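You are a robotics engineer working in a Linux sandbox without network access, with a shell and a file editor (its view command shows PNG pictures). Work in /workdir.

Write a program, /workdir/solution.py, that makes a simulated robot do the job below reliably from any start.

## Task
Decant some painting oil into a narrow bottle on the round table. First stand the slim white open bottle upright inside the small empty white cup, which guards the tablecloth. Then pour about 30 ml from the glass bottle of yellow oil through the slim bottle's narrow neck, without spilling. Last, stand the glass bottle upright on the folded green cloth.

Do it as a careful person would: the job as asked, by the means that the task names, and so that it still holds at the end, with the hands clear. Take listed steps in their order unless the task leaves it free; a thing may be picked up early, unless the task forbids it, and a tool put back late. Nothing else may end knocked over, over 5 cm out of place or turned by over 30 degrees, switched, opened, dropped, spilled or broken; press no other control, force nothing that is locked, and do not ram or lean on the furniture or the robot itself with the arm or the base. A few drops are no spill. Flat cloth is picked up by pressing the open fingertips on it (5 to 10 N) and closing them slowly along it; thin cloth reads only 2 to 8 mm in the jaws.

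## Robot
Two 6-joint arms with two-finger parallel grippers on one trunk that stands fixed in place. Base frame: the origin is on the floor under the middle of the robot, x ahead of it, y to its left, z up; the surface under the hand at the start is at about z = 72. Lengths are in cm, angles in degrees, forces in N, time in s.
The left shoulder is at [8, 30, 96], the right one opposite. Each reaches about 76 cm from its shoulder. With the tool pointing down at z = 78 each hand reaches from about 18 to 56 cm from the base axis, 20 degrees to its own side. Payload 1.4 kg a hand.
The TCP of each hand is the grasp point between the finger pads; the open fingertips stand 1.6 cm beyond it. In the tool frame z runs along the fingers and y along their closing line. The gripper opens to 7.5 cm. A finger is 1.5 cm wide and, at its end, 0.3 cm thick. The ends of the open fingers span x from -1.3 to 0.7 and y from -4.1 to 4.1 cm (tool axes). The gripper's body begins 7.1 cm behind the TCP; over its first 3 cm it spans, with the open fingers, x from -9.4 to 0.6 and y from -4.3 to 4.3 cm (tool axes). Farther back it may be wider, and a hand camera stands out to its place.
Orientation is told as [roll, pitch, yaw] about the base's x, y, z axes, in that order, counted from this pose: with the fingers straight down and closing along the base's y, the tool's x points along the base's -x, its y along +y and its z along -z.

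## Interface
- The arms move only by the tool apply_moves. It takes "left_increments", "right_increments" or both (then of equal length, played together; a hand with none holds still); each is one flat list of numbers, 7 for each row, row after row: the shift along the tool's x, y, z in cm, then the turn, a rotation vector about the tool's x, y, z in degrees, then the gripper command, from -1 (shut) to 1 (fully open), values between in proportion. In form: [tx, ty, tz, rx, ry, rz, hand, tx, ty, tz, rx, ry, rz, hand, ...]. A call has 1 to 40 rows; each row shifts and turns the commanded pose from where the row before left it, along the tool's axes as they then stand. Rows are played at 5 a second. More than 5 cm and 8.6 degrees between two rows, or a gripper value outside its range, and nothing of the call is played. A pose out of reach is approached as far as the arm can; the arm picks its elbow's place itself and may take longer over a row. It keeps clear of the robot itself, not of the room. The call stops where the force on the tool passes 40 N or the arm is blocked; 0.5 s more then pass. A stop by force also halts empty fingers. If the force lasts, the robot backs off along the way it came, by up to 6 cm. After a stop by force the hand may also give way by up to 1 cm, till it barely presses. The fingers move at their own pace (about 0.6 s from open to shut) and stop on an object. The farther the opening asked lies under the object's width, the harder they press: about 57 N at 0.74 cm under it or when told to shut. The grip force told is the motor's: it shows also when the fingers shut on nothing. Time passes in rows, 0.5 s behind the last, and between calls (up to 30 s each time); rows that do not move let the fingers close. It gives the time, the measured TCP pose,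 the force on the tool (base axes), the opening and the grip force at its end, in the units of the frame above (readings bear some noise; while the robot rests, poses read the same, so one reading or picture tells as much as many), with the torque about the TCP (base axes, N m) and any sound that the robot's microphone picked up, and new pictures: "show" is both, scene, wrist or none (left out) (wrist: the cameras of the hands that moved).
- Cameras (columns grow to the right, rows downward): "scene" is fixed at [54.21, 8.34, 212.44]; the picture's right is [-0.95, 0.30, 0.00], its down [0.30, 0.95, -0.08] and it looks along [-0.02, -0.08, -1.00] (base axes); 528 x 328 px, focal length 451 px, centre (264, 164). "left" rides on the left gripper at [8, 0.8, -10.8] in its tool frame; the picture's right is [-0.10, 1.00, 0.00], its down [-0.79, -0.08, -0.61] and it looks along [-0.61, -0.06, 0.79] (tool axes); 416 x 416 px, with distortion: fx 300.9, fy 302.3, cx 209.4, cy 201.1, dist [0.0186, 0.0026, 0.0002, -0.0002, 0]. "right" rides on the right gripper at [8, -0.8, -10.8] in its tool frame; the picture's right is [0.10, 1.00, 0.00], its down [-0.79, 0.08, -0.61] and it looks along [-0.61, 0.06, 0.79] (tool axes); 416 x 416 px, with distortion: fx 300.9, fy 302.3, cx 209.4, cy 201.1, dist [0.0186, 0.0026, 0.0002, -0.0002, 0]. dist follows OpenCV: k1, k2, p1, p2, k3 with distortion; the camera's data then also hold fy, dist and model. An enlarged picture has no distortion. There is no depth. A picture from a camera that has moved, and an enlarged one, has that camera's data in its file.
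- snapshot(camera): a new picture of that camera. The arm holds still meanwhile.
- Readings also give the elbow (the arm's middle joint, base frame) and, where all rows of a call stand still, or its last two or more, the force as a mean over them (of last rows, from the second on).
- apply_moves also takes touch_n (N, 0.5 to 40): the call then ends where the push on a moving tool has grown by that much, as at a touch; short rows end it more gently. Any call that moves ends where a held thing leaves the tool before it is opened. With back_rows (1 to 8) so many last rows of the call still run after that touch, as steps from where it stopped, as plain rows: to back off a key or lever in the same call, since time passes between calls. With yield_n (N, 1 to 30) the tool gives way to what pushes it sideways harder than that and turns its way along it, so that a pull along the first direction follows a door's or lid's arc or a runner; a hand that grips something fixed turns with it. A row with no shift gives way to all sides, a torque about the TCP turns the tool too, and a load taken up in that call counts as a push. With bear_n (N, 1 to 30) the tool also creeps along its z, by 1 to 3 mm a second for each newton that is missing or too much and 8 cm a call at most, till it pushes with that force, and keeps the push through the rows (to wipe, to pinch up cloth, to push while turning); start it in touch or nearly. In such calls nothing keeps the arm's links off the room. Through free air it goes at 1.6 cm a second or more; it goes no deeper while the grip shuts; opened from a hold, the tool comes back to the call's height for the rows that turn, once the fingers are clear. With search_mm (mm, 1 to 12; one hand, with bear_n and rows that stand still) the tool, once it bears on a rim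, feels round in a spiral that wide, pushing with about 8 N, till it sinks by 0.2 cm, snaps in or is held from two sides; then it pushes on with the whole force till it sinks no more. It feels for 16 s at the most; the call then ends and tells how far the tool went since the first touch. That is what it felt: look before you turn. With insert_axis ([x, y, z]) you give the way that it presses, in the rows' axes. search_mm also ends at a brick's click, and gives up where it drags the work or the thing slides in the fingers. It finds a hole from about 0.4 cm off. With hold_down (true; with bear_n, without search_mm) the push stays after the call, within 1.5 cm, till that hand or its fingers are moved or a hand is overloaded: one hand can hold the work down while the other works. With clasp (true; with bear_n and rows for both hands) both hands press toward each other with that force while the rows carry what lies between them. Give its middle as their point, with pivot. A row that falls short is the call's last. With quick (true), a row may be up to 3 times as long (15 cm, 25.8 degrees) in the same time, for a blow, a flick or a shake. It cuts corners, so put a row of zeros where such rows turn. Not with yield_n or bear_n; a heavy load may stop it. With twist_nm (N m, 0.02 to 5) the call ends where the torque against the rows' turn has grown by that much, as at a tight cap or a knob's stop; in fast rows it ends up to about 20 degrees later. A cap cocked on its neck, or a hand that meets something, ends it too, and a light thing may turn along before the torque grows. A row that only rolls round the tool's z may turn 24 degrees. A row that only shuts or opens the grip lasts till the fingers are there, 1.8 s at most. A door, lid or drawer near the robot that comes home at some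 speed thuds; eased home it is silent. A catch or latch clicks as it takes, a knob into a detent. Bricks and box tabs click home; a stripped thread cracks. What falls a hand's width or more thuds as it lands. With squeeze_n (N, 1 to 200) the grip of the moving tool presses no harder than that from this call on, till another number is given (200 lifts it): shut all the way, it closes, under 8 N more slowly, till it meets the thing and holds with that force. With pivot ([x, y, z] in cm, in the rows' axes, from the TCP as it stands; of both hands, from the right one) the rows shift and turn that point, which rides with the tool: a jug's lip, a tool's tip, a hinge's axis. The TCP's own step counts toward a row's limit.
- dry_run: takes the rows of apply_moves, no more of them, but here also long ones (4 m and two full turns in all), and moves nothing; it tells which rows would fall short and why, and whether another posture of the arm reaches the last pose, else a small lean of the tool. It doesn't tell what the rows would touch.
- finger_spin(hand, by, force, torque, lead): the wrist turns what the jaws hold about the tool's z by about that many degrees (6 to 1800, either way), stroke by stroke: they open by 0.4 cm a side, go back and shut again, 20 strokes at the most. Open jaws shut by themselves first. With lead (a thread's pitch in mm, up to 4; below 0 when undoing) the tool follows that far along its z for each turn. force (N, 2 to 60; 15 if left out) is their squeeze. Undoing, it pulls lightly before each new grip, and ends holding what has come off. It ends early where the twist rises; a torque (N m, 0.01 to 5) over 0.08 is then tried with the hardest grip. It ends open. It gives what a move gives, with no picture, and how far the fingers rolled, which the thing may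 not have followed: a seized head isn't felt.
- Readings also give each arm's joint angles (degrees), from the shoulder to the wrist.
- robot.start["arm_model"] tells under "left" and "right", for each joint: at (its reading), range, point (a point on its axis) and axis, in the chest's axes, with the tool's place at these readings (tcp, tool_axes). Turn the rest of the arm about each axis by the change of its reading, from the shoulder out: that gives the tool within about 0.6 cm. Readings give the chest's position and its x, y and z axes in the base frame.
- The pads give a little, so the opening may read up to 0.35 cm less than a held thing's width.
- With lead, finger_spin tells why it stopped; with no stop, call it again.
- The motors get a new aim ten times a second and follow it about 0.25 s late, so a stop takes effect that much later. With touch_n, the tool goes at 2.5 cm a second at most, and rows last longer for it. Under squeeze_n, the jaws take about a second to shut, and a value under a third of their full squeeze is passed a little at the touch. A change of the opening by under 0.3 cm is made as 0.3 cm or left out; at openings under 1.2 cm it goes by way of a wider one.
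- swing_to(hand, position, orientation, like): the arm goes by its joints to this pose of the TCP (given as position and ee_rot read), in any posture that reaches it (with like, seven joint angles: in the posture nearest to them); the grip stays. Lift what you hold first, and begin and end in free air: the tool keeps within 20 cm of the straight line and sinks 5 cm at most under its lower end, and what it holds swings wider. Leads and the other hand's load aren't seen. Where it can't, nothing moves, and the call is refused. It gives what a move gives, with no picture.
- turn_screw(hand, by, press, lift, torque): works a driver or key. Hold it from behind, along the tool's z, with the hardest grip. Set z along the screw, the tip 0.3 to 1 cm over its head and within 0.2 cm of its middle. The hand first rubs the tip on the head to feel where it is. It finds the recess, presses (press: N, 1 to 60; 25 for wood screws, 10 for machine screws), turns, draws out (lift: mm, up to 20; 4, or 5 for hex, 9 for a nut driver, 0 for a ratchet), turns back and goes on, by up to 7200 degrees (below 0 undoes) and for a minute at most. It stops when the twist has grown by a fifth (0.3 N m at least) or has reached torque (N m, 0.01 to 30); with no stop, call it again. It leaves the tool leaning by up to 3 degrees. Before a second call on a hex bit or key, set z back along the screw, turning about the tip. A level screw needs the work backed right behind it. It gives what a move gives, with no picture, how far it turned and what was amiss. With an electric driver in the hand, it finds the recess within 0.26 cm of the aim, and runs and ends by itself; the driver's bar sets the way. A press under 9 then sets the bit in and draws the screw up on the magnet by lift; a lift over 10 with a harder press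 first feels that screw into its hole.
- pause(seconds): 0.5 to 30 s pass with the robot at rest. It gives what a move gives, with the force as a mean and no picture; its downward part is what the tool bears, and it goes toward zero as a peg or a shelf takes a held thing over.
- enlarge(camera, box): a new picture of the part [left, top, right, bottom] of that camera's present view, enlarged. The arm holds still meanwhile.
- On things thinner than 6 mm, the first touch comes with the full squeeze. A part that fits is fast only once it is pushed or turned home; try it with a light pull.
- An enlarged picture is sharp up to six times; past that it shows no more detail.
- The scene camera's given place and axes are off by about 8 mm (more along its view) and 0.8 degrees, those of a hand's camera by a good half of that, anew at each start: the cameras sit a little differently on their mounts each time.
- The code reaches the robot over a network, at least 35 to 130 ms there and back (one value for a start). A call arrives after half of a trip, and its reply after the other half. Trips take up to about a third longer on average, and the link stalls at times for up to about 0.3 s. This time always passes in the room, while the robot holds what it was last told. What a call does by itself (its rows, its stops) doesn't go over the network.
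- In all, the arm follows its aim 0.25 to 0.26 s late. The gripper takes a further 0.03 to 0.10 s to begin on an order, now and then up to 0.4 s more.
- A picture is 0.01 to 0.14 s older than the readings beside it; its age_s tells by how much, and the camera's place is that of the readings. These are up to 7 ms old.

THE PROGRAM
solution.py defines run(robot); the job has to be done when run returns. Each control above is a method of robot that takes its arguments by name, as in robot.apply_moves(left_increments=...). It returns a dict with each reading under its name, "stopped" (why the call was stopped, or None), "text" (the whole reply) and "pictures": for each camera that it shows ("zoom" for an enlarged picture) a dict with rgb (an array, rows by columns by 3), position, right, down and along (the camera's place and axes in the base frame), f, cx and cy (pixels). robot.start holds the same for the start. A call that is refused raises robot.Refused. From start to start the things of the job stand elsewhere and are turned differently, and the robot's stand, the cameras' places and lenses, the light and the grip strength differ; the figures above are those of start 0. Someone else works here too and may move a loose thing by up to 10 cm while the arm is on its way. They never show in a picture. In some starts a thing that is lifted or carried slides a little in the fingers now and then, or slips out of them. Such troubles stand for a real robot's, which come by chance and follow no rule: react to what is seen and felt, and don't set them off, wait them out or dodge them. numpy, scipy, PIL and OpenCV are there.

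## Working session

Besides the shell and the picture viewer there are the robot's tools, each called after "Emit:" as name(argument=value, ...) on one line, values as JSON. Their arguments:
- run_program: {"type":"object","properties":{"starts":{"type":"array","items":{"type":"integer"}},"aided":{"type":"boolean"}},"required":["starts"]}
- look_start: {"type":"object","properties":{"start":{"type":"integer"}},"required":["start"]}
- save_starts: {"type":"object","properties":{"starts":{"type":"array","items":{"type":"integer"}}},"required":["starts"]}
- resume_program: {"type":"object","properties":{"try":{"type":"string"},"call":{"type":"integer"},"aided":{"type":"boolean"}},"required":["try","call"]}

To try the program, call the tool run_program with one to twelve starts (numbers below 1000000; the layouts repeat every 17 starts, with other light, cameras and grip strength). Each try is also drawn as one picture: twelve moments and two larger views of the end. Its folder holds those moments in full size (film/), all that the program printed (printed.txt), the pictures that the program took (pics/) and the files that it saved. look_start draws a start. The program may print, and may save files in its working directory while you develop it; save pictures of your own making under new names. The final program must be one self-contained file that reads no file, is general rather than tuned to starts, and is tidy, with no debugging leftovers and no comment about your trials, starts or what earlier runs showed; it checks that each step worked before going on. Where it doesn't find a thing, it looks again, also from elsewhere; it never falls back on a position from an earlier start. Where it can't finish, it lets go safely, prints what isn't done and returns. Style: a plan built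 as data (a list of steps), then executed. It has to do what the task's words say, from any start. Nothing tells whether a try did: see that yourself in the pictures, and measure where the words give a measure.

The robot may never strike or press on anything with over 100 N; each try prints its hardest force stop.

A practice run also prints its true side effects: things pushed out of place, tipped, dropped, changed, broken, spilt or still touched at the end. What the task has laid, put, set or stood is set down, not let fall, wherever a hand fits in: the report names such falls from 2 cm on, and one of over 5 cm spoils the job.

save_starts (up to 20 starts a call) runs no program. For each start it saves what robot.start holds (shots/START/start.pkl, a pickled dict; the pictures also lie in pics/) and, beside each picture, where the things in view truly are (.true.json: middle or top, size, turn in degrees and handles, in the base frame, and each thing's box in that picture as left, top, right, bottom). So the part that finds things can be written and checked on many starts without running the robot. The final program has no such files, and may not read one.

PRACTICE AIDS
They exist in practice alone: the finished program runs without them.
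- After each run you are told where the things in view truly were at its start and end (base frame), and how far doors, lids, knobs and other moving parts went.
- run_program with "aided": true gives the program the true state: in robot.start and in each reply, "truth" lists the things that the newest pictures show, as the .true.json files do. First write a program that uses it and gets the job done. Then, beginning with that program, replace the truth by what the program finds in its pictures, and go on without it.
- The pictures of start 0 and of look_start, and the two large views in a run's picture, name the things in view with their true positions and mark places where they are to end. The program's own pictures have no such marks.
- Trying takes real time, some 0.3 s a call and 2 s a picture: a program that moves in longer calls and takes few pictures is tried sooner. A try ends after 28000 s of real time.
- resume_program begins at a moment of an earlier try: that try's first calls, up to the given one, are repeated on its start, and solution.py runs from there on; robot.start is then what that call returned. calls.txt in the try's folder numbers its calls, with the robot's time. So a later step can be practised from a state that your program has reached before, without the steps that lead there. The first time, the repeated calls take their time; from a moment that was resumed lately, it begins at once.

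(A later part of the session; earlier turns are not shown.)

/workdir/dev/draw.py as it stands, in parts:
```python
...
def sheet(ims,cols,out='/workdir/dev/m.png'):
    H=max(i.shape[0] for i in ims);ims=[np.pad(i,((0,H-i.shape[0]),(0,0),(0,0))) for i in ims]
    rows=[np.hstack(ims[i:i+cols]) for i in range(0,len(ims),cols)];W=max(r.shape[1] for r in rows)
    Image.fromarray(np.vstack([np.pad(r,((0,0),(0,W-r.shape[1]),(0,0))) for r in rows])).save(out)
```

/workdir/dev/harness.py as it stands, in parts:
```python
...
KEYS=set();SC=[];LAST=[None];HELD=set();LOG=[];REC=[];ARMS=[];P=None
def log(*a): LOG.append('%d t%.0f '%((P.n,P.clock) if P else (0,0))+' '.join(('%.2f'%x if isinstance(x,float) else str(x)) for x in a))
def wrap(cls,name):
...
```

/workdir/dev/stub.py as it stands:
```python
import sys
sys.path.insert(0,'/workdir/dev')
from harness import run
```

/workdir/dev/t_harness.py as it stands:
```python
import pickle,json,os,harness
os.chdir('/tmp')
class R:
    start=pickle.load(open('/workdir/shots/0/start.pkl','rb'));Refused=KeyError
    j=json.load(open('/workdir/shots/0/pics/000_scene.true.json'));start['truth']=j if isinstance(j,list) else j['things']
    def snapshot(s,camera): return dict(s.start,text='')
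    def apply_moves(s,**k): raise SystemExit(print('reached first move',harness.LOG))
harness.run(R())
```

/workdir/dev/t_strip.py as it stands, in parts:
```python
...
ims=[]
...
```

Emit:
run_program(starts=[204,205,206,207,208,209,210,211,212,213,214,215])

```text
start 204: the program ran to its end; ended at 244 s after 163 calls; force stops 0; side effects: none; picture: runs/045_start204/film.png
truly, at the start (base frame, cm): empty varnish bottle middle [68.7, 18.0, 79.5], turned -38.0 degrees; mixing cup top [59.4, 11.3, 72.4], turned -166.0 degrees; linseed oil bottle middle [46.6, 9.3, 79.1], turned 124.0 degrees; folded cleaning cloth middle [54.2, -10.3, 73.0], turned -43.0 degrees; water tub middle [50.3, -41.3, 78.2], turned -153.0 degrees; mixing cup middle [59.4, 11.3, 75.5], turned -166.0 degrees; paint tube middle [65.2, -30.9, 72.7], turned 130.0 degrees; paint tube middle [66.8, -32.6, 72.7], turned 130.0 degrees; white bottle cap middle [33.9, 1.4, 73.1], turned -135.0 degrees; tube cap middle [68.8, -27.8, 73.1], turned 130.0 degrees; paint tube middle [68.4, -34.3, 72.7], turned 130.0 degrees; narrow white paintbrush middle [72.8, 28.8, 79.2], turned -157.0 degrees; tube cap middle [70.4, -29.6, 73.1], turned 130.0 degrees; paint tube middle [69.7, -36.3, 72.7], turned 130.0 degrees; tube cap middle [72.0, -31.3, 73.1], turned 130.0 degrees; red brush pot middle [73.8, 30.3, 77.0], turned -135.0 degrees
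truly, at the end (base frame, cm): empty varnish bottle middle [59.2, 11.3, 79.9], turned -48.0 degrees; mixing cup top [59.4, 11.3, 72.4], turned -166.0 degrees; linseed oil bottle middle [54.1, -8.9, 81.2], turned 104.0 degrees; folded cleaning cloth middle [54.2, -10.3, 73.0], turned -43.0 degrees; water tub middle [50.3, -41.3, 78.2], turned -153.0 degrees; white bottle cap middle [33.9, 1.4, 73.1], turned -135.0 degrees; mixing cup middle [59.4, 11.3, 75.5], turned -166.0 degrees; paint tube middle [65.2, -30.9, 72.7], turned 130.0 degrees; paint tube middle [66.8, -32.6, 72.7], turned 130.0 degrees
truly, parts that move: charcoal box tray slides from 0 (shut) to 82 (open) mm: 0 at the start, 0 to 0 on the way, 0 at the end
find the things
pick up the slim bottle
stand the slim bottle in the cup
see that it stands upright
pick up the oil bottle
pour 30 ml into the slim bottle
stand the oil bottle on the cloth
take the hands clear
done, with about 27 ml poured

start 205: the program ran to its end; ended at 236 s after 149 calls; force stops 0; side effects: none; picture: runs/045_start205/film.png
truly, at the start (base frame, cm): empty varnish bottle middle [61.9, 24.3, 79.5], turned 75.0 degrees; mixing cup top [56.1, 16.1, 72.4], turned 48.0 degrees; linseed oil bottle middle [40.6, -0.8, 79.1], turned -131.0 degrees; folded cleaning cloth middle [53.7, -14.2, 73.0], turned -89.0 degrees; water tub middle [50.3, -41.3, 78.2], turned -153.0 degrees; mixing cup middle [56.1, 16.1, 75.5], turned 48.0 degrees; paint tube middle [65.2, -30.9, 72.7], turned 130.0 degrees; paint tube middle [66.8, -32.6, 72.7], turned 130.0 degrees; tube cap middle [68.8, -27.8, 73.1], turned 130.0 degrees; paint tube middle [68.4, -34.3, 72.7], turned 130.0 degrees; white bottle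 cap middle [33.9, 1.4, 73.1], turned -135.0 degrees; narrow white paintbrush middle [72.8, 28.8, 79.2], turned -157.0 degrees; tube cap middle [70.4, -29.6, 73.1], turned 130.0 degrees; paint tube middle [69.7, -36.3, 72.7], turned 130.0 degrees; tube cap middle [72.0, -31.3, 73.1], turned 130.0 degrees; red brush pot middle [73.8, 30.3, 77.0], turned -135.0 degrees
truly, at the end (base frame, cm): empty varnish bottle middle [56.3, 16.1, 79.9], turned 63.0 degrees; mixing cup top [56.2, 16.1, 72.4], turned 48.0 degrees; linseed oil bottle middle [55.1, -12.2, 81.2], turned -148.0 degrees; folded cleaning cloth middle [53.7, -14.2, 73.0], turned -89.0 degrees; water tub middle [50.3, -41.3, 78.2], turned -153.0 degrees; mixing cup middle [56.2, 16.1, 75.5], turned 48.0 degrees; white bottle cap middle [33.9, 1.4, 73.1], turned -135.0 degrees; paint tube middle [65.2, -30.9, 72.7], turned 130.0 degrees
find the things
pick up the slim bottle
stand the slim bottle in the cup
see that it stands upright
pick up the oil bottle
pour 30 ml into the slim bottle
stand the oil bottle on the cloth
take the hands clear
done, with about 35 ml poured

start 206: the program ran to its end; ended at 228 s after 146 calls; force stops 0; side effects: none; picture: runs/045_start206/film.png
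truly, at the start (base frame, cm): empty varnish bottle middle [65.5, 11.4, 79.5], turned -148.0 degrees; mixing cup top [55.9, 3.5, 72.4], turned -154.0 degrees; linseed oil bottle middle [45.0, -7.1, 79.1], turned 20.0 degrees; folded cleaning cloth middle [60.5, -17.3, 73.0], turned 85.0 degrees; water tub middle [50.3, -48.4, 78.2], turned -153.0 degrees; white bottle cap middle [33.9, -5.7, 73.1], turned -135.0 degrees; paint tube middle [65.2, -37.9, 72.7], turned 130.0 degrees; paint tube middle [66.8, -39.7, 72.7], turned 130.0 degrees; tube cap middle [68.8, -34.9, 73.1], turned 130.0 degrees; mixing cup middle [55.9, 3.5, 75.5], turned -154.0 degrees; paint tube middle [68.4, -41.4, 72.7], turned 130.0 degrees; tube cap middle [70.4, -36.7, 73.1], turned 130.0 degrees; paint tube middle [69.7, -43.4, 72.7], turned 130.0 degrees; tube cap middle [72.0, -38.4, 73.1], turned 130.0 degrees; red brush pot middle [73.8, 23.2, 77.0], turned -135.0 degrees; tube cap middle [73.3, -40.4, 73.1], turned 130.0 degrees
truly, at the end (base frame, cm): empty varnish bottle middle [56.1, 3.0, 79.9], turned -160.0 degrees; mixing cup top [55.9, 3.5, 72.4], turned -154.0 degrees; linseed oil bottle middle [59.3, -15.2, 81.2], turned 7.0 degrees; folded cleaning cloth middle [60.5, -17.3, 73.0], turned 85.0 degrees; water tub middle [50.3, -48.4, 78.2], turned -153.0 degrees; white bottle cap middle [33.9, -5.7, 73.1], turned -135.0 degrees; paint tube middle [65.2, -37.9, 72.7], turned 130.0 degrees
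truly, parts that move: charcoal box tray slides from 0 (shut) to 82 (open) mm: 0 at the start, 0 to 0 on the way, 0 at the end
find the things
pick up the slim bottle
stand the slim bottle in the cup
see that it stands upright
pick up the oil bottle
pour 30 ml into the slim bottle
stand the oil bottle on the cloth
take the hands clear
done, with about 27 ml poured

start 207: the program ran to its end; ended at 310 s after 178 calls; force stops 0; side effects: none; picture: runs/045_start207/film.png
truly, at the start (base frame, cm): empty varnish bottle middle [70.9, 10.9, 79.5], turned -58.0 degrees; mixing cup top [58.3, 5.4, 72.4], turned -126.0 degrees; linseed oil bottle middle [63.1, -6.2, 79.1], turned -171.0 degrees; folded cleaning cloth middle [50.9, -23.2, 73.0], turned -27.0 degrees; water tub middle [57.4, -48.4, 78.2], turned -153.0 degrees; white bottle cap middle [41.0, -5.7, 73.1], turned -135.0 degrees; mixing cup middle [58.3, 5.4, 75.5], turned -126.0 degrees; paint tube middle [72.3, -37.9, 72.7], turned 130.0 degrees; paint tube middle [73.9, -39.7, 72.7], turned 130.0 degrees; tube cap middle [75.9, -34.9, 73.1], turned 130.0 degrees; paint tube middle [75.4, -41.4, 72.7], turned 130.0 degrees; tube cap middle [77.5, -36.7, 73.1], turned 130.0 degrees; narrow white paintbrush middle [79.8, 21.7, 79.2], turned -157.0 degrees; paint tube middle [76.8, -43.4, 72.7], turned 130.0 degrees; tube cap middle [79.0, -38.4, 73.1], turned 130.0 degrees; red brush pot middle [80.9, 23.2, 77.0], turned -135.0 degrees
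truly, at the end (base frame, cm): empty varnish bottle middle [58.6, 5.4, 79.9], turned -66.0 degrees; mixing cup top [58.3, 5.4, 72.4], turned -126.0 degrees; linseed oil bottle middle [50.5, -22.3, 81.2], turned 173.0 degrees; folded cleaning cloth middle [50.9, -23.2, 73.0], turned -27.0 degrees; water tub middle [57.4, -48.4, 78.2], turned -153.0 degrees; white bottle cap middle [41.0, -5.7, 73.1], turned -135.0 degrees
truly, parts that move: charcoal box tray slides from 0 (shut) to 82 (open) mm: 0 at the start, 0 to 0 on the way, 0 at the end
find the things
pick up the slim bottle
stand the slim bottle in the cup
see that it stands upright
pick up the oil bottle
set a bottle down to take it anew
pick up the oil bottle
pour 30 ml into the slim bottle
stand the oil bottle on the cloth
take the hands clear
done, with about 29 ml poured

start 208: the program ran to its end; ended at 236 s after 143 calls; force stops 0; side effects: none; picture: runs/045_start208/film.png
truly, at the start (base frame, cm): empty varnish bottle middle [72.7, 11.5, 79.5], turned 6.0 degrees; mixing cup top [64.6, 1.1, 72.4], turned 15.0 degrees; linseed oil bottle middle [43.8, -13.4, 79.1], turned 117.0 degrees; folded cleaning cloth middle [60.4, -20.9, 73.0], turned -155.0 degrees; water tub middle [57.4, -48.4, 78.2], turned -153.0 degrees; white bottle cap middle [41.0, -5.7, 73.1], turned -135.0 degrees; paint tube middle [72.3, -37.9, 72.7], turned 130.0 degrees; paint tube middle [73.9, -39.7, 72.7], turned 130.0 degrees; tube cap middle [75.9, -34.9, 73.1], turned 130.0 degrees; paint tube middle [75.4, -41.4, 72.7], turned 130.0 degrees; mixing cup middle [64.6, 1.1, 75.5], turned 15.0 degrees; tube cap middle [77.5, -36.7, 73.1], turned 130.0 degrees; narrow white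 paintbrush middle [79.8, 21.7, 79.2], turned -157.0 degrees; paint tube middle [76.8, -43.4, 72.7], turned 130.0 degrees; tube cap middle [79.0, -38.4, 73.1], turned 130.0 degrees; red brush pot middle [80.9, 23.2, 77.0], turned -135.0 degrees
truly, at the end (base frame, cm): empty varnish bottle middle [64.7, 0.8, 79.9], turned -7.0 degrees; mixing cup top [64.6, 1.1, 72.4], turned 15.0 degrees; linseed oil bottle middle [60.3, -20.1, 81.2], turned 101.0 degrees; folded cleaning cloth middle [60.4, -20.9, 73.0], turned -155.0 degrees; water tub middle [57.4, -48.4, 78.2], turned -153.0 degrees; white bottle cap middle [41.0, -5.7, 73.1], turned -135.0 degrees
find the things
pick up the slim bottle
stand the slim bottle in the cup
see that it stands upright
pick up the oil bottle
pour 30 ml into the slim bottle
stand the oil bottle on the cloth
take the hands clear
done, with about 27 ml poured

start 209: the program ran to its end; ended at 217 s after 144 calls; force stops 0; side effects: none; picture: runs/045_start209/film.png
truly, at the start (base frame, cm): empty varnish bottle middle [68.7, 16.2, 79.5], turned 4.0 degrees; mixing cup top [62.7, 7.6, 72.4], turned 86.0 degrees; linseed oil bottle middle [61.2, -7.3, 79.1], turned -4.0 degrees; folded cleaning cloth middle [47.7, -21.3, 73.0], turned 141.0 degrees; water tub middle [57.4, -48.4, 78.2], turned -153.0 degrees; white bottle cap middle [41.0, -5.7, 73.1], turned -135.0 degrees; mixing cup middle [62.7, 7.6, 75.5], turned 86.0 degrees; paint tube middle [72.3, -37.9, 72.7], turned 130.0 degrees; paint tube middle [73.9, -39.7, 72.7], turned 130.0 degrees; tube cap middle [75.9, -34.9, 73.1], turned 130.0 degrees; paint tube middle [75.4, -41.4, 72.7], turned 130.0 degrees; tube cap middle [77.5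, -36.7, 73.1], turned 130.0 degrees; narrow white paintbrush middle [79.8, 21.7, 79.2], turned -157.0 degrees; paint tube middle [76.8, -43.4, 72.7], turned 130.0 degrees; tube cap middle [79.0, -38.4, 73.1], turned 130.0 degrees; red brush pot middle [80.9, 23.2, 77.0], turned -135.0 degrees
truly, at the end (base frame, cm): empty varnish bottle middle [62.9, 7.4, 79.9], turned -4.0 degrees; mixing cup top [62.7, 7.6, 72.4], turned 85.0 degrees; linseed oil bottle middle [47.9, -20.8, 81.2], turned -4.0 degrees; folded cleaning cloth middle [47.7, -21.3, 73.0], turned 141.0 degrees; water tub middle [57.4, -48.4, 78.2], turned -153.0 degrees; white bottle cap middle [41.0, -5.7, 73.1], turned -135.0 degrees
find the things
pick up the slim bottle
stand the slim bottle in the cup
see that it stands upright
pick up the oil bottle
pour 30 ml into the slim bottle
stand the oil bottle on the cloth
take the hands clear
done, with about 31 ml poured

start 210: the program ran to its end; ended at 237 s after 154 calls; force stops 0; side effects: none; picture: runs/045_start210/film.png
truly, at the start (base frame, cm): empty varnish bottle middle [67.2, 12.4, 79.5], turned -19.0 degrees; mixing cup top [58.0, 6.6, 72.4], turned -45.0 degrees; linseed oil bottle middle [47.0, 4.5, 79.1], turned -176.0 degrees; folded cleaning cloth middle [57.9, -15.9, 73.0], turned -137.0 degrees; water tub middle [53.9, -44.8, 78.2], turned -153.0 degrees; white bottle cap middle [37.5, -2.1, 73.1], turned -135.0 degrees; mixing cup middle [58.0, 6.6, 75.5], turned -45.0 degrees; paint tube middle [68.8, -34.4, 72.7], turned 130.0 degrees; paint tube middle [70.3, -36.1, 72.7], turned 130.0 degrees; tube cap middle [72.4, -31.4, 73.1], turned 130.0 degrees; paint tube middle [71.9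, -37.9, 72.7], turned 130.0 degrees; tube cap middle [73.9, -33.1, 73.1], turned 130.0 degrees; paint tube middle [73.2, -39.8, 72.7], turned 130.0 degrees; tube cap middle [75.5, -34.9, 73.1], turned 130.0 degrees; red brush pot middle [77.3, 26.7, 77.0], turned -135.0 degrees; paint tube middle [75.0, -41.4, 72.7], turned 130.0 degrees
truly, at the end (base frame, cm): empty varnish bottle middle [58.2, 6.7, 79.9], turned -27.0 degrees; mixing cup top [58.0, 6.6, 72.4], turned -45.0 degrees; linseed oil bottle middle [58.1, -14.3, 81.2], turned 163.0 degrees; folded cleaning cloth middle [57.9, -15.9, 73.0], turned -137.0 degrees; water tub middle [53.9, -44.8, 78.2], turned -153.0 degrees; white bottle cap middle [37.5, -2.1, 73.1], turned -135.0 degrees; mixing cup middle [58.0, 6.6, 75.5], turned -45.0 degrees
truly, parts that move: charcoal box tray slides from 0 (shut) to 82 (open) mm: 0 at the start, 0 to 0 on the way, 0 at the end
find the things
pick up the slim bottle
stand the slim bottle in the cup
see that it stands upright
pick up the oil bottle
pour 30 ml into the slim bottle
stand the oil bottle on the cloth
take the hands clear
done, with about 30 ml poured

start 211: the program ran to its end; ended at 241 s after 150 calls; force stops 0; side effects: none; picture: runs/045_start211/film.png
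truly, at the start (base frame, cm): empty varnish bottle middle [71.0, 14.0, 79.5], turned 169.0 degrees; mixing cup top [62.6, 9.1, 72.4], turned 121.0 degrees; linseed oil bottle middle [47.7, 4.0, 79.1], turned -103.0 degrees; folded cleaning cloth middle [45.8, -22.3, 73.0], turned -114.0 degrees; water tub middle [53.9, -44.8, 78.2], turned -153.0 degrees; white bottle cap middle [37.5, -2.1, 73.1], turned -135.0 degrees; paint tube middle [68.8, -34.4, 72.7], turned 130.0 degrees; mixing cup middle [62.6, 9.1, 75.5], turned 121.0 degrees; paint tube middle [70.3, -36.1, 72.7], turned 130.0 degrees; tube cap middle [72.4, -31.4, 73.1], turned 130.0 degrees; paint tube middle [71.9, -37.9, 72.7], turned 130.0 degrees; tube cap middle [73.9, -33.1, 73.1], turned 130.0 degrees; narrow white paintbrush middle [76.3, 25.2, 79.2], turned -157.0 degrees; paint tube middle [73.2, -39.8, 72.7], turned 130.0 degrees; tube cap middle [75.5, -34.9, 73.1], turned 130.0 degrees; red brush pot middle [77.3, 26.7, 77.0], turned -135.0 degrees
truly, at the end (base frame, cm): empty varnish bottle middle [63.2, 9.0, 79.9], turned 160.0 degrees; mixing cup top [62.7, 9.1, 72.4], turned 121.0 degrees; linseed oil bottle middle [46.4, -21.7, 81.2], turned -133.0 degrees; folded cleaning cloth middle [45.8, -22.3, 73.0], turned -114.0 degrees; water tub middle [53.9, -44.8, 78.2], turned -153.0 degrees; white bottle cap middle [37.5, -2.1, 73.1], turned -135.0 degrees
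find the things
pick up the slim bottle
stand the slim bottle in the cup
see that it stands upright
pick up the oil bottle
pour 30 ml into the slim bottle
stand the oil bottle on the cloth
take the hands clear
done, with about 31 ml poured

start 212: the program ran to its end; ended at 277 s after 156 calls; force stops 0; side effects: none; picture: runs/045_start212/film.png
truly, at the start (base frame, cm): empty varnish bottle middle [69.3, 7.9, 79.5], turned 149.0 degrees; mixing cup top [58.1, 9.7, 72.4], turned 16.0 degrees; linseed oil bottle middle [51.1, 1.5, 79.1], turned 145.0 degrees; folded cleaning cloth middle [48.6, -22.4, 73.0], turned -66.0 degrees; water tub middle [53.9, -44.8, 78.2], turned -153.0 degrees; mixing cup middle [58.1, 9.7, 75.5], turned 16.0 degrees; white bottle cap middle [37.5, -2.1, 73.1], turned -135.0 degrees; paint tube middle [68.8, -34.4, 72.7], turned 130.0 degrees; paint tube middle [70.3, -36.1, 72.7], turned 130.0 degrees; tube cap middle [72.4, -31.4, 73.1], turned 130.0 degrees; paint tube middle [71.9, -37.9, 72.7], turned 130.0 degrees; tube cap middle [73.9, -33.1, 73.1], turned 130.0 degrees; narrow white paintbrush middle [76.3, 25.2, 79.2], turned -157.0 degrees; paint tube middle [73.2, -39.8, 72.7], turned 130.0 degrees; tube cap middle [75.5, -34.9, 73.1], turned 130.0 degrees; red brush pot middle [77.3, 26.7, 77.0], turned -135.0 degrees
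truly, at the end (base frame, cm): empty varnish bottle middle [58.1, 9.6, 79.9], turned 168.0 degrees; mixing cup top [58.1, 9.7, 72.4], turned 16.0 degrees; linseed oil bottle middle [50.0, -19.2, 81.2], turned 127.0 degrees; folded cleaning cloth middle [48.6, -22.4, 73.0], turned -66.0 degrees; water tub middle [53.9, -44.8, 78.2], turned -153.0 degrees; white bottle cap middle [37.5, -2.1, 73.1], turned -135.0 degrees; mixing cup middle [58.1, 9.7, 75.5], turned 16.0 degrees
truly, parts that move: charcoal box tray slides from 0 (shut) to 82 (open) mm: 0 at the start, 0 to 0 on the way, 0 at the end
find the things
pick up the slim bottle
stand the slim bottle in the cup
see that it stands upright
pick up the oil bottle
setback: the oil bottle slipped out
free the hands after a setback
find the things
see that it stands upright
pick up the oil bottle
pour 30 ml into the slim bottle
stand the oil bottle on the cloth
take the hands clear
done, with about 28 ml poured

start 213: the program ran to its end; ended at 221 s after 138 calls; force stops 0; side effects: none; picture: runs/045_start213/film.png
truly, at the start (base frame, cm): empty varnish bottle middle [56.9, 4.6, 79.5], turned -118.0 degrees; mixing cup top [66.8, 6.7, 72.4], turned -153.0 degrees; linseed oil bottle middle [58.5, -5.9, 79.1], turned -107.0 degrees; folded cleaning cloth middle [62.6, -26.0, 73.0], turned 180.0 degrees; white bottle cap middle [37.5, -9.2, 73.1], turned -135.0 degrees; water tub middle [53.9, -51.9, 78.2], turned -153.0 degrees; paint tube middle [68.8, -41.5, 72.7], turned 130.0 degrees; tube cap middle [72.4, -38.4, 73.1], turned 130.0 degrees; paint tube middle [70.3, -43.2, 72.7], turned 130.0 degrees; mixing cup middle [66.8, 6.7, 75.5], turned -153.0 degrees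; tube cap middle [73.9, -40.2, 73.1], turned 130.0 degrees; paint tube middle [71.9, -45.0, 72.7], turned 130.0 degrees; narrow white paintbrush middle [76.3, 18.2, 79.2], turned -157.0 degrees; wide orange flat paintbrush middle [79.6, 25.2, 83.9], turned -107.0 degrees; red brush pot middle [77.3, 19.7, 77.0], turned -135.0 degrees; paint tube middle [73.2, -46.9, 72.7], turned 130.0 degrees
truly, at the end (base frame, cm): empty varnish bottle middle [67.0, 7.0, 79.9], turned -101.0 degrees; mixing cup top [66.8, 6.7, 72.4], turned -153.0 degrees; linseed oil bottle middle [62.8, -24.3, 81.2], turned -124.0 degrees; folded cleaning cloth middle [62.6, -26.0, 73.0], turned 180.0 degrees; white bottle cap middle [37.5, -9.2, 73.1], turned -135.0 degrees; water tub middle [53.9, -51.9, 78.2], turned -153.0 degrees
truly, parts that move: charcoal box tray slides from 0 (shut) to 82 (open) mm: 0 at the start, 0 to 0 on the way, 0 at the end
find the things
pick up the slim bottle
stand the slim bottle in the cup
see that it stands upright
pick up the oil bottle
pour 30 ml into the slim bottle
stand the oil bottle on the cloth
take the hands clear
done, with about 28 ml poured

start 214: the program ran to its end; ended at 217 s after 134 calls; force stops 0; side effects: none; picture: runs/045_start214/film.png
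truly, at the start (base frame, cm): empty varnish bottle middle [64.2, 6.5, 79.5], turned -136.0 degrees; mixing cup top [61.1, 17.5, 72.4], turned 125.0 degrees; linseed oil bottle middle [45.4, 2.7, 79.1], turned -47.0 degrees; folded cleaning cloth middle [62.2, -19.8, 73.0], turned 130.0 degrees; water tub middle [53.9, -44.8, 78.2], turned -153.0 degrees; mixing cup middle [61.1, 17.5, 75.5], turned 125.0 degrees; white bottle cap middle [37.5, -2.1, 73.1], turned -135.0 degrees; paint tube middle [68.8, -34.4, 72.7], turned 130.0 degrees; paint tube middle [70.3, -36.1, 72.7], turned 130.0 degrees; tube cap middle [72.4, -31.4, 73.1], turned 130.0 degrees; paint tube middle [71.9, -37.9, 72.7], turned 130.0 degrees; tube cap middle [73.9, -33.1, 73.1], turned 130.0 degrees; paint tube middle [73.2, -39.8, 72.7], turned 130.0 degrees; tube cap middle [75.5, -34.9, 73.1], turned 130.0 degrees; red brush pot middle [77.3, 26.7, 77.0], turned -135.0 degrees; paint tube middle [75.0, -41.4, 72.7], turned 130.0 degrees
truly, at the end (base frame, cm): empty varnish bottle middle [59.7, 15.8, 79.9], turned -126.0 degrees; mixing cup top [59.6, 16.1, 72.4], turned 124.0 degrees; linseed oil bottle middle [61.2, -19.3, 81.2], turned -73.0 degrees; folded cleaning cloth middle [62.2, -19.8, 73.0], turned 130.0 degrees; water tub middle [53.9, -44.8, 78.2], turned -153.0 degrees; white bottle cap middle [37.5, -2.1, 73.1], turned -135.0 degrees; mixing cup middle [59.6, 16.1, 75.5], turned 124.0 degrees
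truly, parts that move: charcoal box tray slides from 0 (shut) to 82 (open) mm: 0 at the start, 0 to 0 on the way, 0 at the end
find the things
pick up the slim bottle
stand the slim bottle in the cup
see that it stands upright
pick up the oil bottle
pour 30 ml into the slim bottle
stand the oil bottle on the cloth
take the hands clear
done, with about 27 ml poured

start 215: the program ran to its end; ended at 259 s after 149 calls; force stops 0; side effects: none; picture: runs/045_start215/film.png
truly, at the start (base frame, cm): empty varnish bottle middle [70.5, 8.6, 79.5], turned -90.0 degrees; mixing cup top [58.3, 5.7, 72.4], turned -159.0 degrees; linseed oil bottle middle [46.5, -7.6, 79.1], turned 129.0 degrees; folded cleaning cloth middle [62.4, -20.7, 73.0], turned -68.0 degrees; white bottle cap middle [37.5, -9.2, 73.1], turned -135.0 degrees; water tub middle [53.9, -51.9, 78.2], turned -153.0 degrees; mixing cup middle [58.3, 5.7, 75.5], turned -159.0 degrees; paint tube middle [68.8, -41.5, 72.7], turned 130.0 degrees; paint tube middle [70.3, -43.2, 72.7], turned 130.0 degrees; paint tube middle [71.9, -45.0, 72.7], turned 130.0 degrees; narrow white paintbrush middle [76.3, 18.2, 79.2], turned -157.0 degrees; paint tube middle [73.2, -46.9, 72.7], turned 130.0 degrees; wide orange flat paintbrush middle [79.6, 25.2, 83.9], turned -107.0 degrees; orange bottle cap middle [69.3, -5.7, 73.2], turned -135.0 degrees; red brush pot middle [77.3, 19.7, 77.0], turned -135.0 degrees; small dark flat paintbrush middle [80.6, 23.0, 81.7], turned -114.0 degrees
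truly, at the end (base frame, cm): empty varnish bottle middle [58.5, 5.7, 79.9], turned -77.0 degrees; mixing cup top [58.3, 5.7, 72.4], turned -159.0 degrees; linseed oil bottle middle [62.0, -19.6, 81.2], turned 109.0 degrees; folded cleaning cloth middle [62.4, -20.7, 73.0], turned -69.0 degrees; white bottle cap middle [37.5, -9.2, 73.1], turned -135.0 degrees; water tub middle [53.9, -51.9, 78.2], turned -153.0 degrees
find the things
pick up the slim bottle
stand the slim bottle in the cup
see that it stands upright
pick up the oil bottle
pour 30 ml into the slim bottle
stand the oil bottle on the cloth
take the hands clear
done, with about 27 ml poured
```

View /workdir/runs/045_start205/film.png

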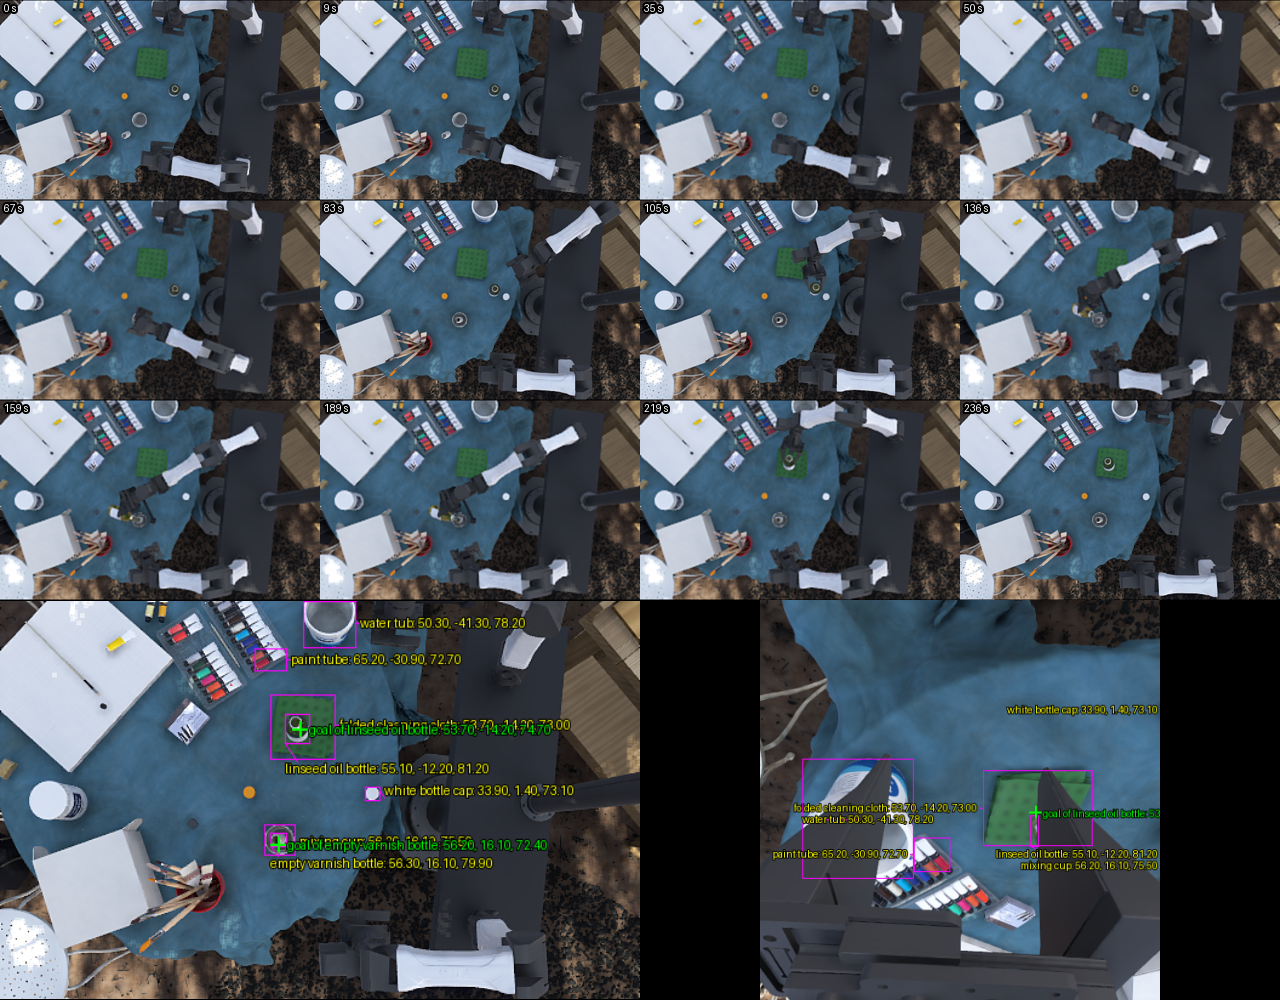

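```bash
cd /workdir; ls runs/045_start205 runs/045_start205/film; ls runs/045_start205/pics | grep png | tr '\n' ' '; cat runs/045_start205/pics/$(ls runs/045_start205/pics | grep zoom.*json | head -1)
```

```text
runs/045_start205:
calls.txt
film
film.png
pics
printed.txt
solution.py

runs/045_start205/film:
00_0s.png
01_9s.png
02_35s.png
03_50s.png
04_67s.png
05_83s.png
06_105s.png
07_136s.png
08_159s.png
09_189s.png
10_219s.png
11_236s.png
000_left.png 000_right.png 000_scene.png 001_scene.png 004_scene.png 005_left.png 008_left.png 010_left.png 013_left.png 018_left.png 021_scene.png 022_left.png 025_left.png 029_left.png 031_left.png 047_left.png 052_scene.png 053_right.png 056_right.png 058_right.png 060_right.png 065_right.png 066_scene.png 068_left.png 071_left.png 072_left.png 078_right.png 080_zoom.png 082_right.png 083_zoom.png 086_right.png 087_zoom.png 089_right.png 090_zoom.png 092_right.png 093_zoom.png 096_right.png 097_zoom.png 098_right.png 100_right.png 101_zoom.png 103_right.png 104_zoom.png 107_right.png 108_zoom.png 110_right.png 111_zoom.png 113_right.png 114_zoom.png 116_right.png 117_zoom.png 120_right.png 121_zoom.png 123_right.png 124_zoom.png 126_right.png 127_zoom.png 129_right.png 130_zoom.png 132_right.png 133_zoom.png 136_right.png 137_zoom.png 139_right.png 140_zoom.png 142_right.png 143_zoom.png 147_zoom.png 149_right.png 150_zoom.png 152_right.png 153_zoom.png 155_right.png 156_zoom.png 159_scene.png 161_scene.png 162_right.png 171_scene.png 174_right.png {"position": [46.51, 41.11, 87.62], "right": [0.9358, 0.3521, -0.0201], "down": [0.0599, -0.1024, 0.993], "along": [0.3475, -0.9303, -0.1169], "f": 1204.6, "cx": 81.7, "cy": 93.0, "age_s": 0.024}
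```

```bash
cd /workdir/dev; cat > t_zooms.py <<'EOF'
import sys,glob,json
from draw import *
np.set_printoptions(suppress=True,precision=2,linewidth=220)
d='/workdir/runs/'+sys.argv[1]+'/pics/';ims=[]
calls={int(l.split()[0]):float(l.split()[1]) for l in open(d+'../calls.txt') if l[0].isdigit()}
for f in sorted(glob.glob(d+'*_zoom.png')):
    n=int(f.split('/')[-1][:3]);im=np.array(Image.open(f).convert('RGB'));im=cv2.resize(im,(260,260),interpolation=cv2.INTER_AREA)
    cv2.putText(im,'%d t%.0f'%(n,calls.get(n,0)),(3,16),0,0.55,(255,255,0),1);ims.append(im)
sheet(ims,6)
EOF
PYTHONPATH=.:$PYTHONPATH python t_zooms.py 045_start205; sed -n '72,150p' ../runs/045_start205/calls.txt | tr '\n' ';'; grep -h "done, with" ../runs/03[89]*/printed.txt ../runs/04*/printed.txt | awk '{print $4}' | sort -n | uniq -c | tr '\n' ';'
```

```text
72 148.5 s snapshot;73 149.2 s enlarge;74 150.9 s apply_moves;75 151.0 s snapshot;76 151.7 s enlarge;77 152.0 s snapshot;78 154.2 s apply_moves;79 154.3 s snapshot;80 155.0 s enlarge;81 156.7 s apply_moves;82 156.8 s snapshot;83 157.7 s enlarge;84 159.2 s apply_moves;85 159.4 s snapshot;86 160.3 s enlarge;87 161.8 s apply_moves;88 161.9 s snapshot;89 162.6 s enlarge;90 164.1 s apply_moves;91 164.2 s snapshot;92 165.0 s enlarge;93 166.5 s apply_moves;94 166.6 s snapshot;95 167.2 s enlarge;96 168.7 s apply_moves;97 168.8 s snapshot;98 169.2 s enlarge;99 170.6 s apply_moves;100 170.7 s snapshot;101 171.1 s enlarge;102 172.6 s apply_moves;103 172.7 s snapshot;104 173.4 s enlarge;105 174.9 s apply_moves;106 175.0 s snapshot;107 175.6 s enlarge;108 177.1 s apply_moves;109 177.2 s snapshot;110 178.1 s enlarge;111 179.6 s apply_moves;112 179.7 s snapshot;113 180.4 s enlarge;114 181.9 s apply_moves;115 182.0 s snapshot;116 182.7 s enlarge;117 184.2 s apply_moves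;118 184.3 s snapshot;119 184.9 s enlarge;120 187.0 s apply_moves;121 189.1 s pause;122 189.2 s enlarge;123 191.0 s apply_moves;124 191.2 s snapshot;125 191.8 s enlarge;126 193.4 s apply_moves;127 193.5 s snapshot;128 194.2 s enlarge;129 195.8 s apply_moves;130 196.0 s snapshot;131 196.8 s enlarge;132 200.1 s apply_moves;133 200.2 s snapshot;134 207.8 s apply_moves;135 208.0 s snapshot;136 208.1 s snapshot;137 210.5 s apply_moves;138 211.9 s apply_moves;139 213.4 s apply_moves;140 214.8 s apply_moves;141 216.2 s apply_moves;142 217.6 s apply_moves;143 219.2 s apply_moves;144 219.3 s snapshot;145 221.2 s apply_moves;146 224.0 s apply_moves;147 224.1 s snapshot;148 229.3 s apply_moves;149 235.5 s apply_moves;     12 27;     14 28;      8 29;      8 30;      8 31;      2 32;      1 35;      1 37;
```

View /workdir/dev/m.png

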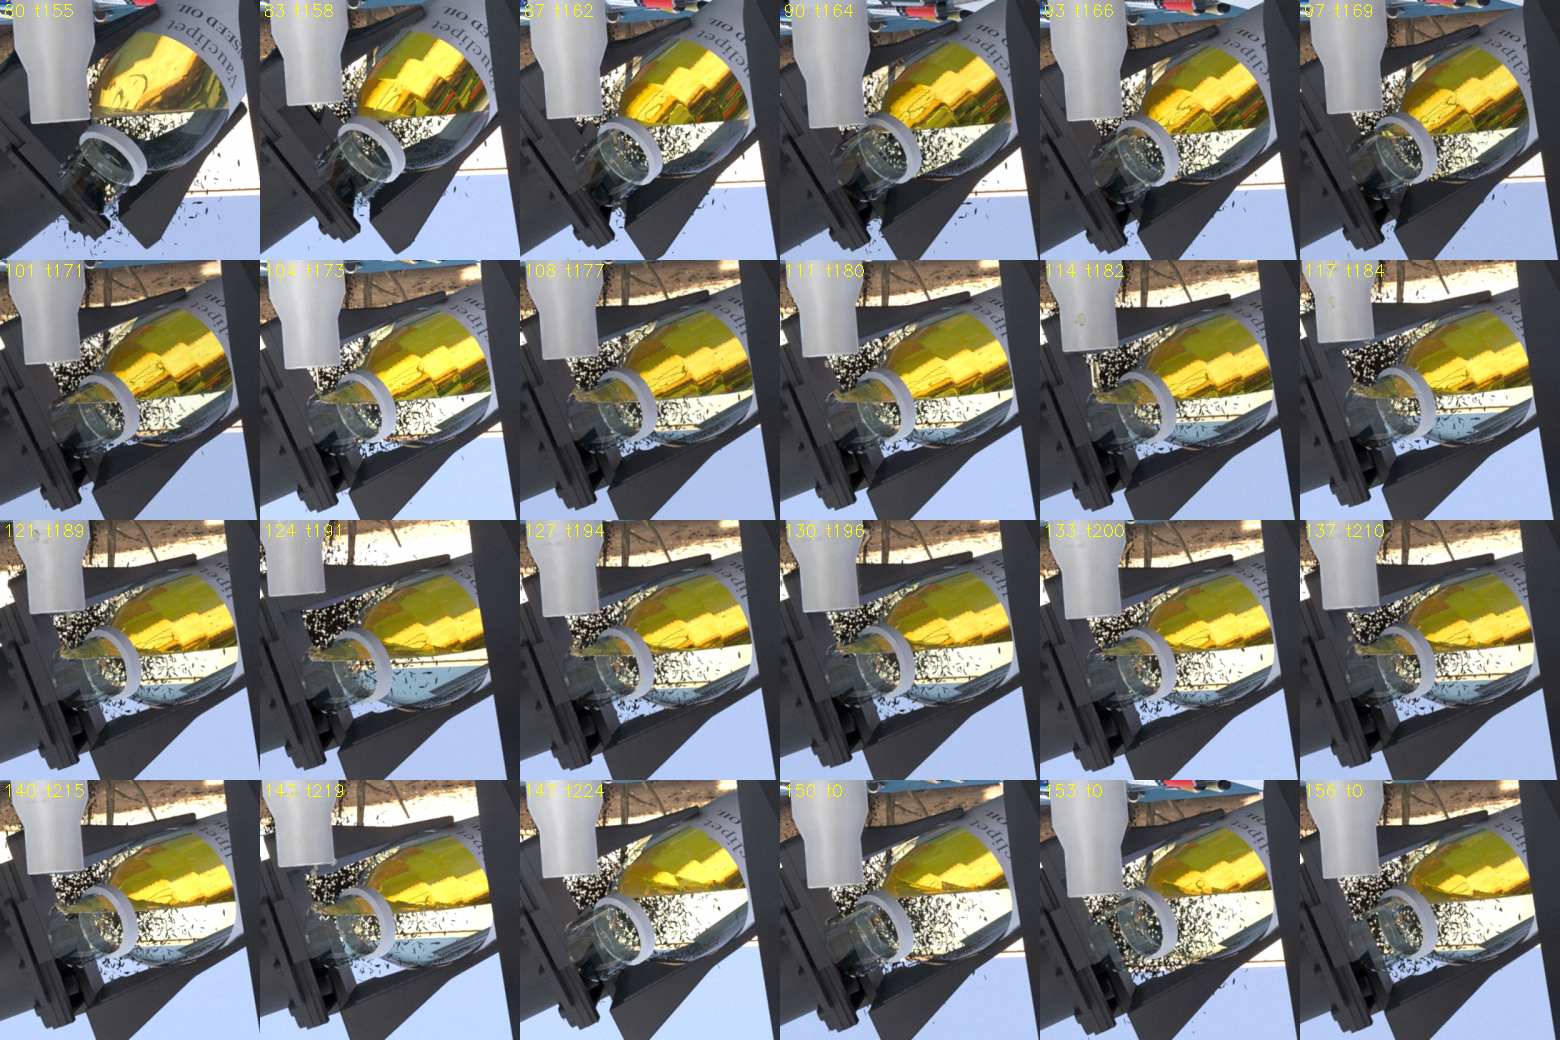

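```bash
cd /workdir; grep -h "GAUGE" runs/039_start146/trace.txt | cut -c1-130; cp dev/stub.py solution.py; cd dev; PYTHONPATH=.:$PYTHONPATH python t_harness.py | tail -3
```

```text
66 t147 GAUGE tilt 63.5 level -2.34 head -2.30 V 149.4 off [-1.42  0.61  1.53] 
69 t151 GAUGE tilt 68.7 level -1.78 head -1.52 V 152.1 off [-1.55  0.58  1.62] 
72 t154 GAUGE tilt 73.7 level -1.29 head -0.81 V 150.4 off [-1.54  0.58  1.6 ] 
75 t156 GAUGE tilt 75.6 level -1.07 head -0.51 V 151.6 off [-1.59  0.56  1.67] 
78 t159 GAUGE tilt 77.0 level -0.90 head -0.28 V 152.8 off [-1.56  0.54  1.64] 
81 t161 GAUGE tilt 77.8 level -0.86 head -0.21 V 150.0 off [-1.64  0.5   1.55] 
85 t164 GAUGE tilt 80.2 level -0.57 head 0.18 V 152.8 off [-1.57  0.5   1.66] poured -1.8
88 t166 GAUGE tilt 81.6 level -0.48 head 0.32 V 150.2 off [-1.57  0.49  1.66] poured 0.9
91 t169 GAUGE tilt 82.5 level -0.38 head 0.46 V 150.4 off [-1.6   0.45  1.64] poured 0.6
94 t171 GAUGE tilt 83.7 level -0.33 head 0.56 V 146.1 off [-1.56  0.43  1.65] poured 4.9
97 t173 GAUGE tilt 84.0 level -0.35 head 0.55 V 142.9 off [-1.3   0.47  1.64] poured 8.1
100 t175 GAUGE tilt 84.7 level -0.34 head 0.59 V 139.1 off [-1.64  0.35  1.72] poured 11.9
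103 t177 GAUGE tilt 85.0 level -0.37 head 0.57 V 135.4 off [-1.61  0.35  1.75] poured 15.6
106 t180 GAUGE tilt 85.9 level -0.37 head 0.61 V 129.7 off [-1.63  0.35  1.67] poured 21.3
109 t182 GAUGE tilt 86.1 level -0.41 head 0.58 V 126.0 off [-1.58  0.35  1.74] poured 25.0
112 t184 GAUGE tilt 85.8 level -0.48 head 0.50 V 123.2 off [-1.57  0.36  1.74] poured 27.8
115 t186 GAUGE tilt 85.9 level -0.48 head 0.50 V 122.4 off [-1.3   0.41  1.74] poured 28.6
118 t188 GAUGE tilt 85.8 level -0.52 head 0.46 V 120.7 off [-1.66  0.32  1.77] poured 30.3
121 t193 GAUGE tilt 75.7 level -1.55 head -0.99 V 123.5 off [-1.52  0.36  1.76] poured 27.5
124 t196 GAUGE tilt 78.3 level -1.38 head -0.71 V 116.8 off [-1.49  0.36  1.71] poured 34.2
127 t198 GAUGE tilt 79.9 level -1.27 head -0.53 V 112.8 off [-2.    0.2   1.91] poured 38.3
130 t200 GAUGE tilt 81.3 level -1.07 head -0.28 V 115.7 off [-1.54  0.3   1.7 ] poured 35.3
133 t203 GAUGE tilt 82.2 level -1.02 head -0.19 V 113.0 off [-1.56  0.33  1.75] poured 38.0
reached first move ['0 t0   see FINGERS sc 0.97 q 0.99 (0.19 0.99) d [ 0.42  0.52 -0.37] lean [ 0. -0. -0.] ', '0 t0 mount left [ 0.41 -0.52 -0.37]', '0 t0   see FINGERS sc 0.98 q 0.99 (0.64 0.99) d [-0.34 -0.52  0.7 ] lean [-0. -0.  0.] ', '0 t0 mount right [-0.34  0.52  0.69]', '0 t0 ## find the things', '1 t0 KEYS snapshot True True [-0.3, 0.1, 0.0]', '1 t0 survey 0.63 0.81 0.92 0.85 oil  [45.5  9.5]e[ 1.1 -0.2] cup [58.5 11.5]e[ 0.9 -0.2] slim [68. 18.]e[0.7 0. ] gree [ 53. -10.]e[ 1.2 -0.3]', '1 t0 ## pick up the slim bottle']
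```

Emit:
run_program(starts=[205], aided=true)

```text
start 205: the program ran to its end; ended at 366 s after 134 calls; force stops 0; side effects: none; picture: runs/046_start205/film.png
truly, at the start (base frame, cm): empty varnish bottle middle [61.9, 24.3, 79.5], turned 75.0 degrees; mixing cup top [56.1, 16.1, 72.4], turned 48.0 degrees; linseed oil bottle middle [40.6, -0.8, 79.1], turned -131.0 degrees; folded cleaning cloth middle [53.7, -14.2, 73.0], turned -89.0 degrees; water tub middle [50.3, -41.3, 78.2], turned -153.0 degrees; mixing cup middle [56.1, 16.1, 75.5], turned 48.0 degrees; paint tube middle [65.2, -30.9, 72.7], turned 130.0 degrees; paint tube middle [66.8, -32.6, 72.7], turned 130.0 degrees; tube cap middle [68.8, -27.8, 73.1], turned 130.0 degrees; paint tube middle [68.4, -34.3, 72.7], turned 130.0 degrees; white bottle cap middle [33.9, 1.4, 73.1], turned -135.0 degrees; narrow white paintbrush middle [72.8, 28.8, 79.2], turned -157.0 degrees; tube cap middle [70.4, -29.6, 73.1], turned 130.0 degrees; paint tube middle [69.7, -36.3, 72.7], turned 130.0 degrees; tube cap middle [72.0, -31.3, 73.1], turned 130.0 degrees; red brush pot middle [73.8, 30.3, 77.0], turned -135.0 degrees
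truly, at the end (base frame, cm): empty varnish bottle middle [54.3, 16.7, 79.6], turned 70.0 degrees; linseed oil bottle middle [41.0, 0.0, 79.1], turned -129.0 degrees; folded cleaning cloth middle [53.7, -14.2, 73.0], turned -89.0 degrees; water tub middle [50.3, -41.3, 78.2], turned -153.0 degrees; mixing cup middle [56.2, 16.1, 75.5], turned 48.0 degrees; white bottle cap middle [33.9, 1.4, 73.1], turned -135.0 degrees; paint tube middle [65.2, -30.9, 72.7], turned 130.0 degrees; paint tube middle [66.8, -32.6, 72.7], turned 130.0 degrees
setback: stopped in row 5 (right hand): the arm was blocked; the commanded pose is now the measured one
looking again: the slim bottle's neck is not where it was expected
looking again: the slim bottle's neck is not where it was expected
looking again: the slim bottle's neck is not where it was expected
setback: the slim bottle is not seen to stand in the cup
setback: the slim bottle is not to be seen
setback: the slim bottle is not where it was expected
setback: the slim bottle is not where it was expected
setback: the slim bottle is not to be seen
setback: the slim bottle is not where it was expected
setback: the slim bottle is not where it was expected
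setback: the slim bottle is not where it was expected
not done: pick up the slim bottle; stand the slim bottle in the cup; see that it stands upright; pour 30 ml into the slim bottle; stand the oil bottle on the cloth; take the hands clear
```

```bash
cd /workdir; cp dev/prog.py solution.py; grep -h "GAUGE\|AIM" runs/046_start205/trace.txt | cut -c1-130
```

```text
60 t132 AIM gap [-1.89  1.61  1.07] tilt 50.4 mouth [55.7  16.94 89.99] true [-1.97  1.59  1.27] tilt 51
61 t132 GAUGE tilt 50.4 level -1.64 head -2.16 V 207.4 off [ 0.79 -1.12 -2.33] 
63 t136 AIM gap [-0.03  0.11  2.13] tilt 56.1 mouth [55.66 16.98 90.14] true [ 0.03 -0.03  2.29] tilt 57
64 t136 GAUGE tilt 56.1 level -1.21 head -1.49 V 211.1 off [ 0.87 -1.09 -2.56] 
66 t139 AIM gap [-0.36  0.53  1.43] tilt 61.0 mouth [55.56 17.03 90.17] true [-0.4   0.18  1.62] tilt 61
67 t139 GAUGE tilt 61.0 level -0.94 head -1.01 V 210.8 off [ 0.93 -1.02 -2.63] 
```

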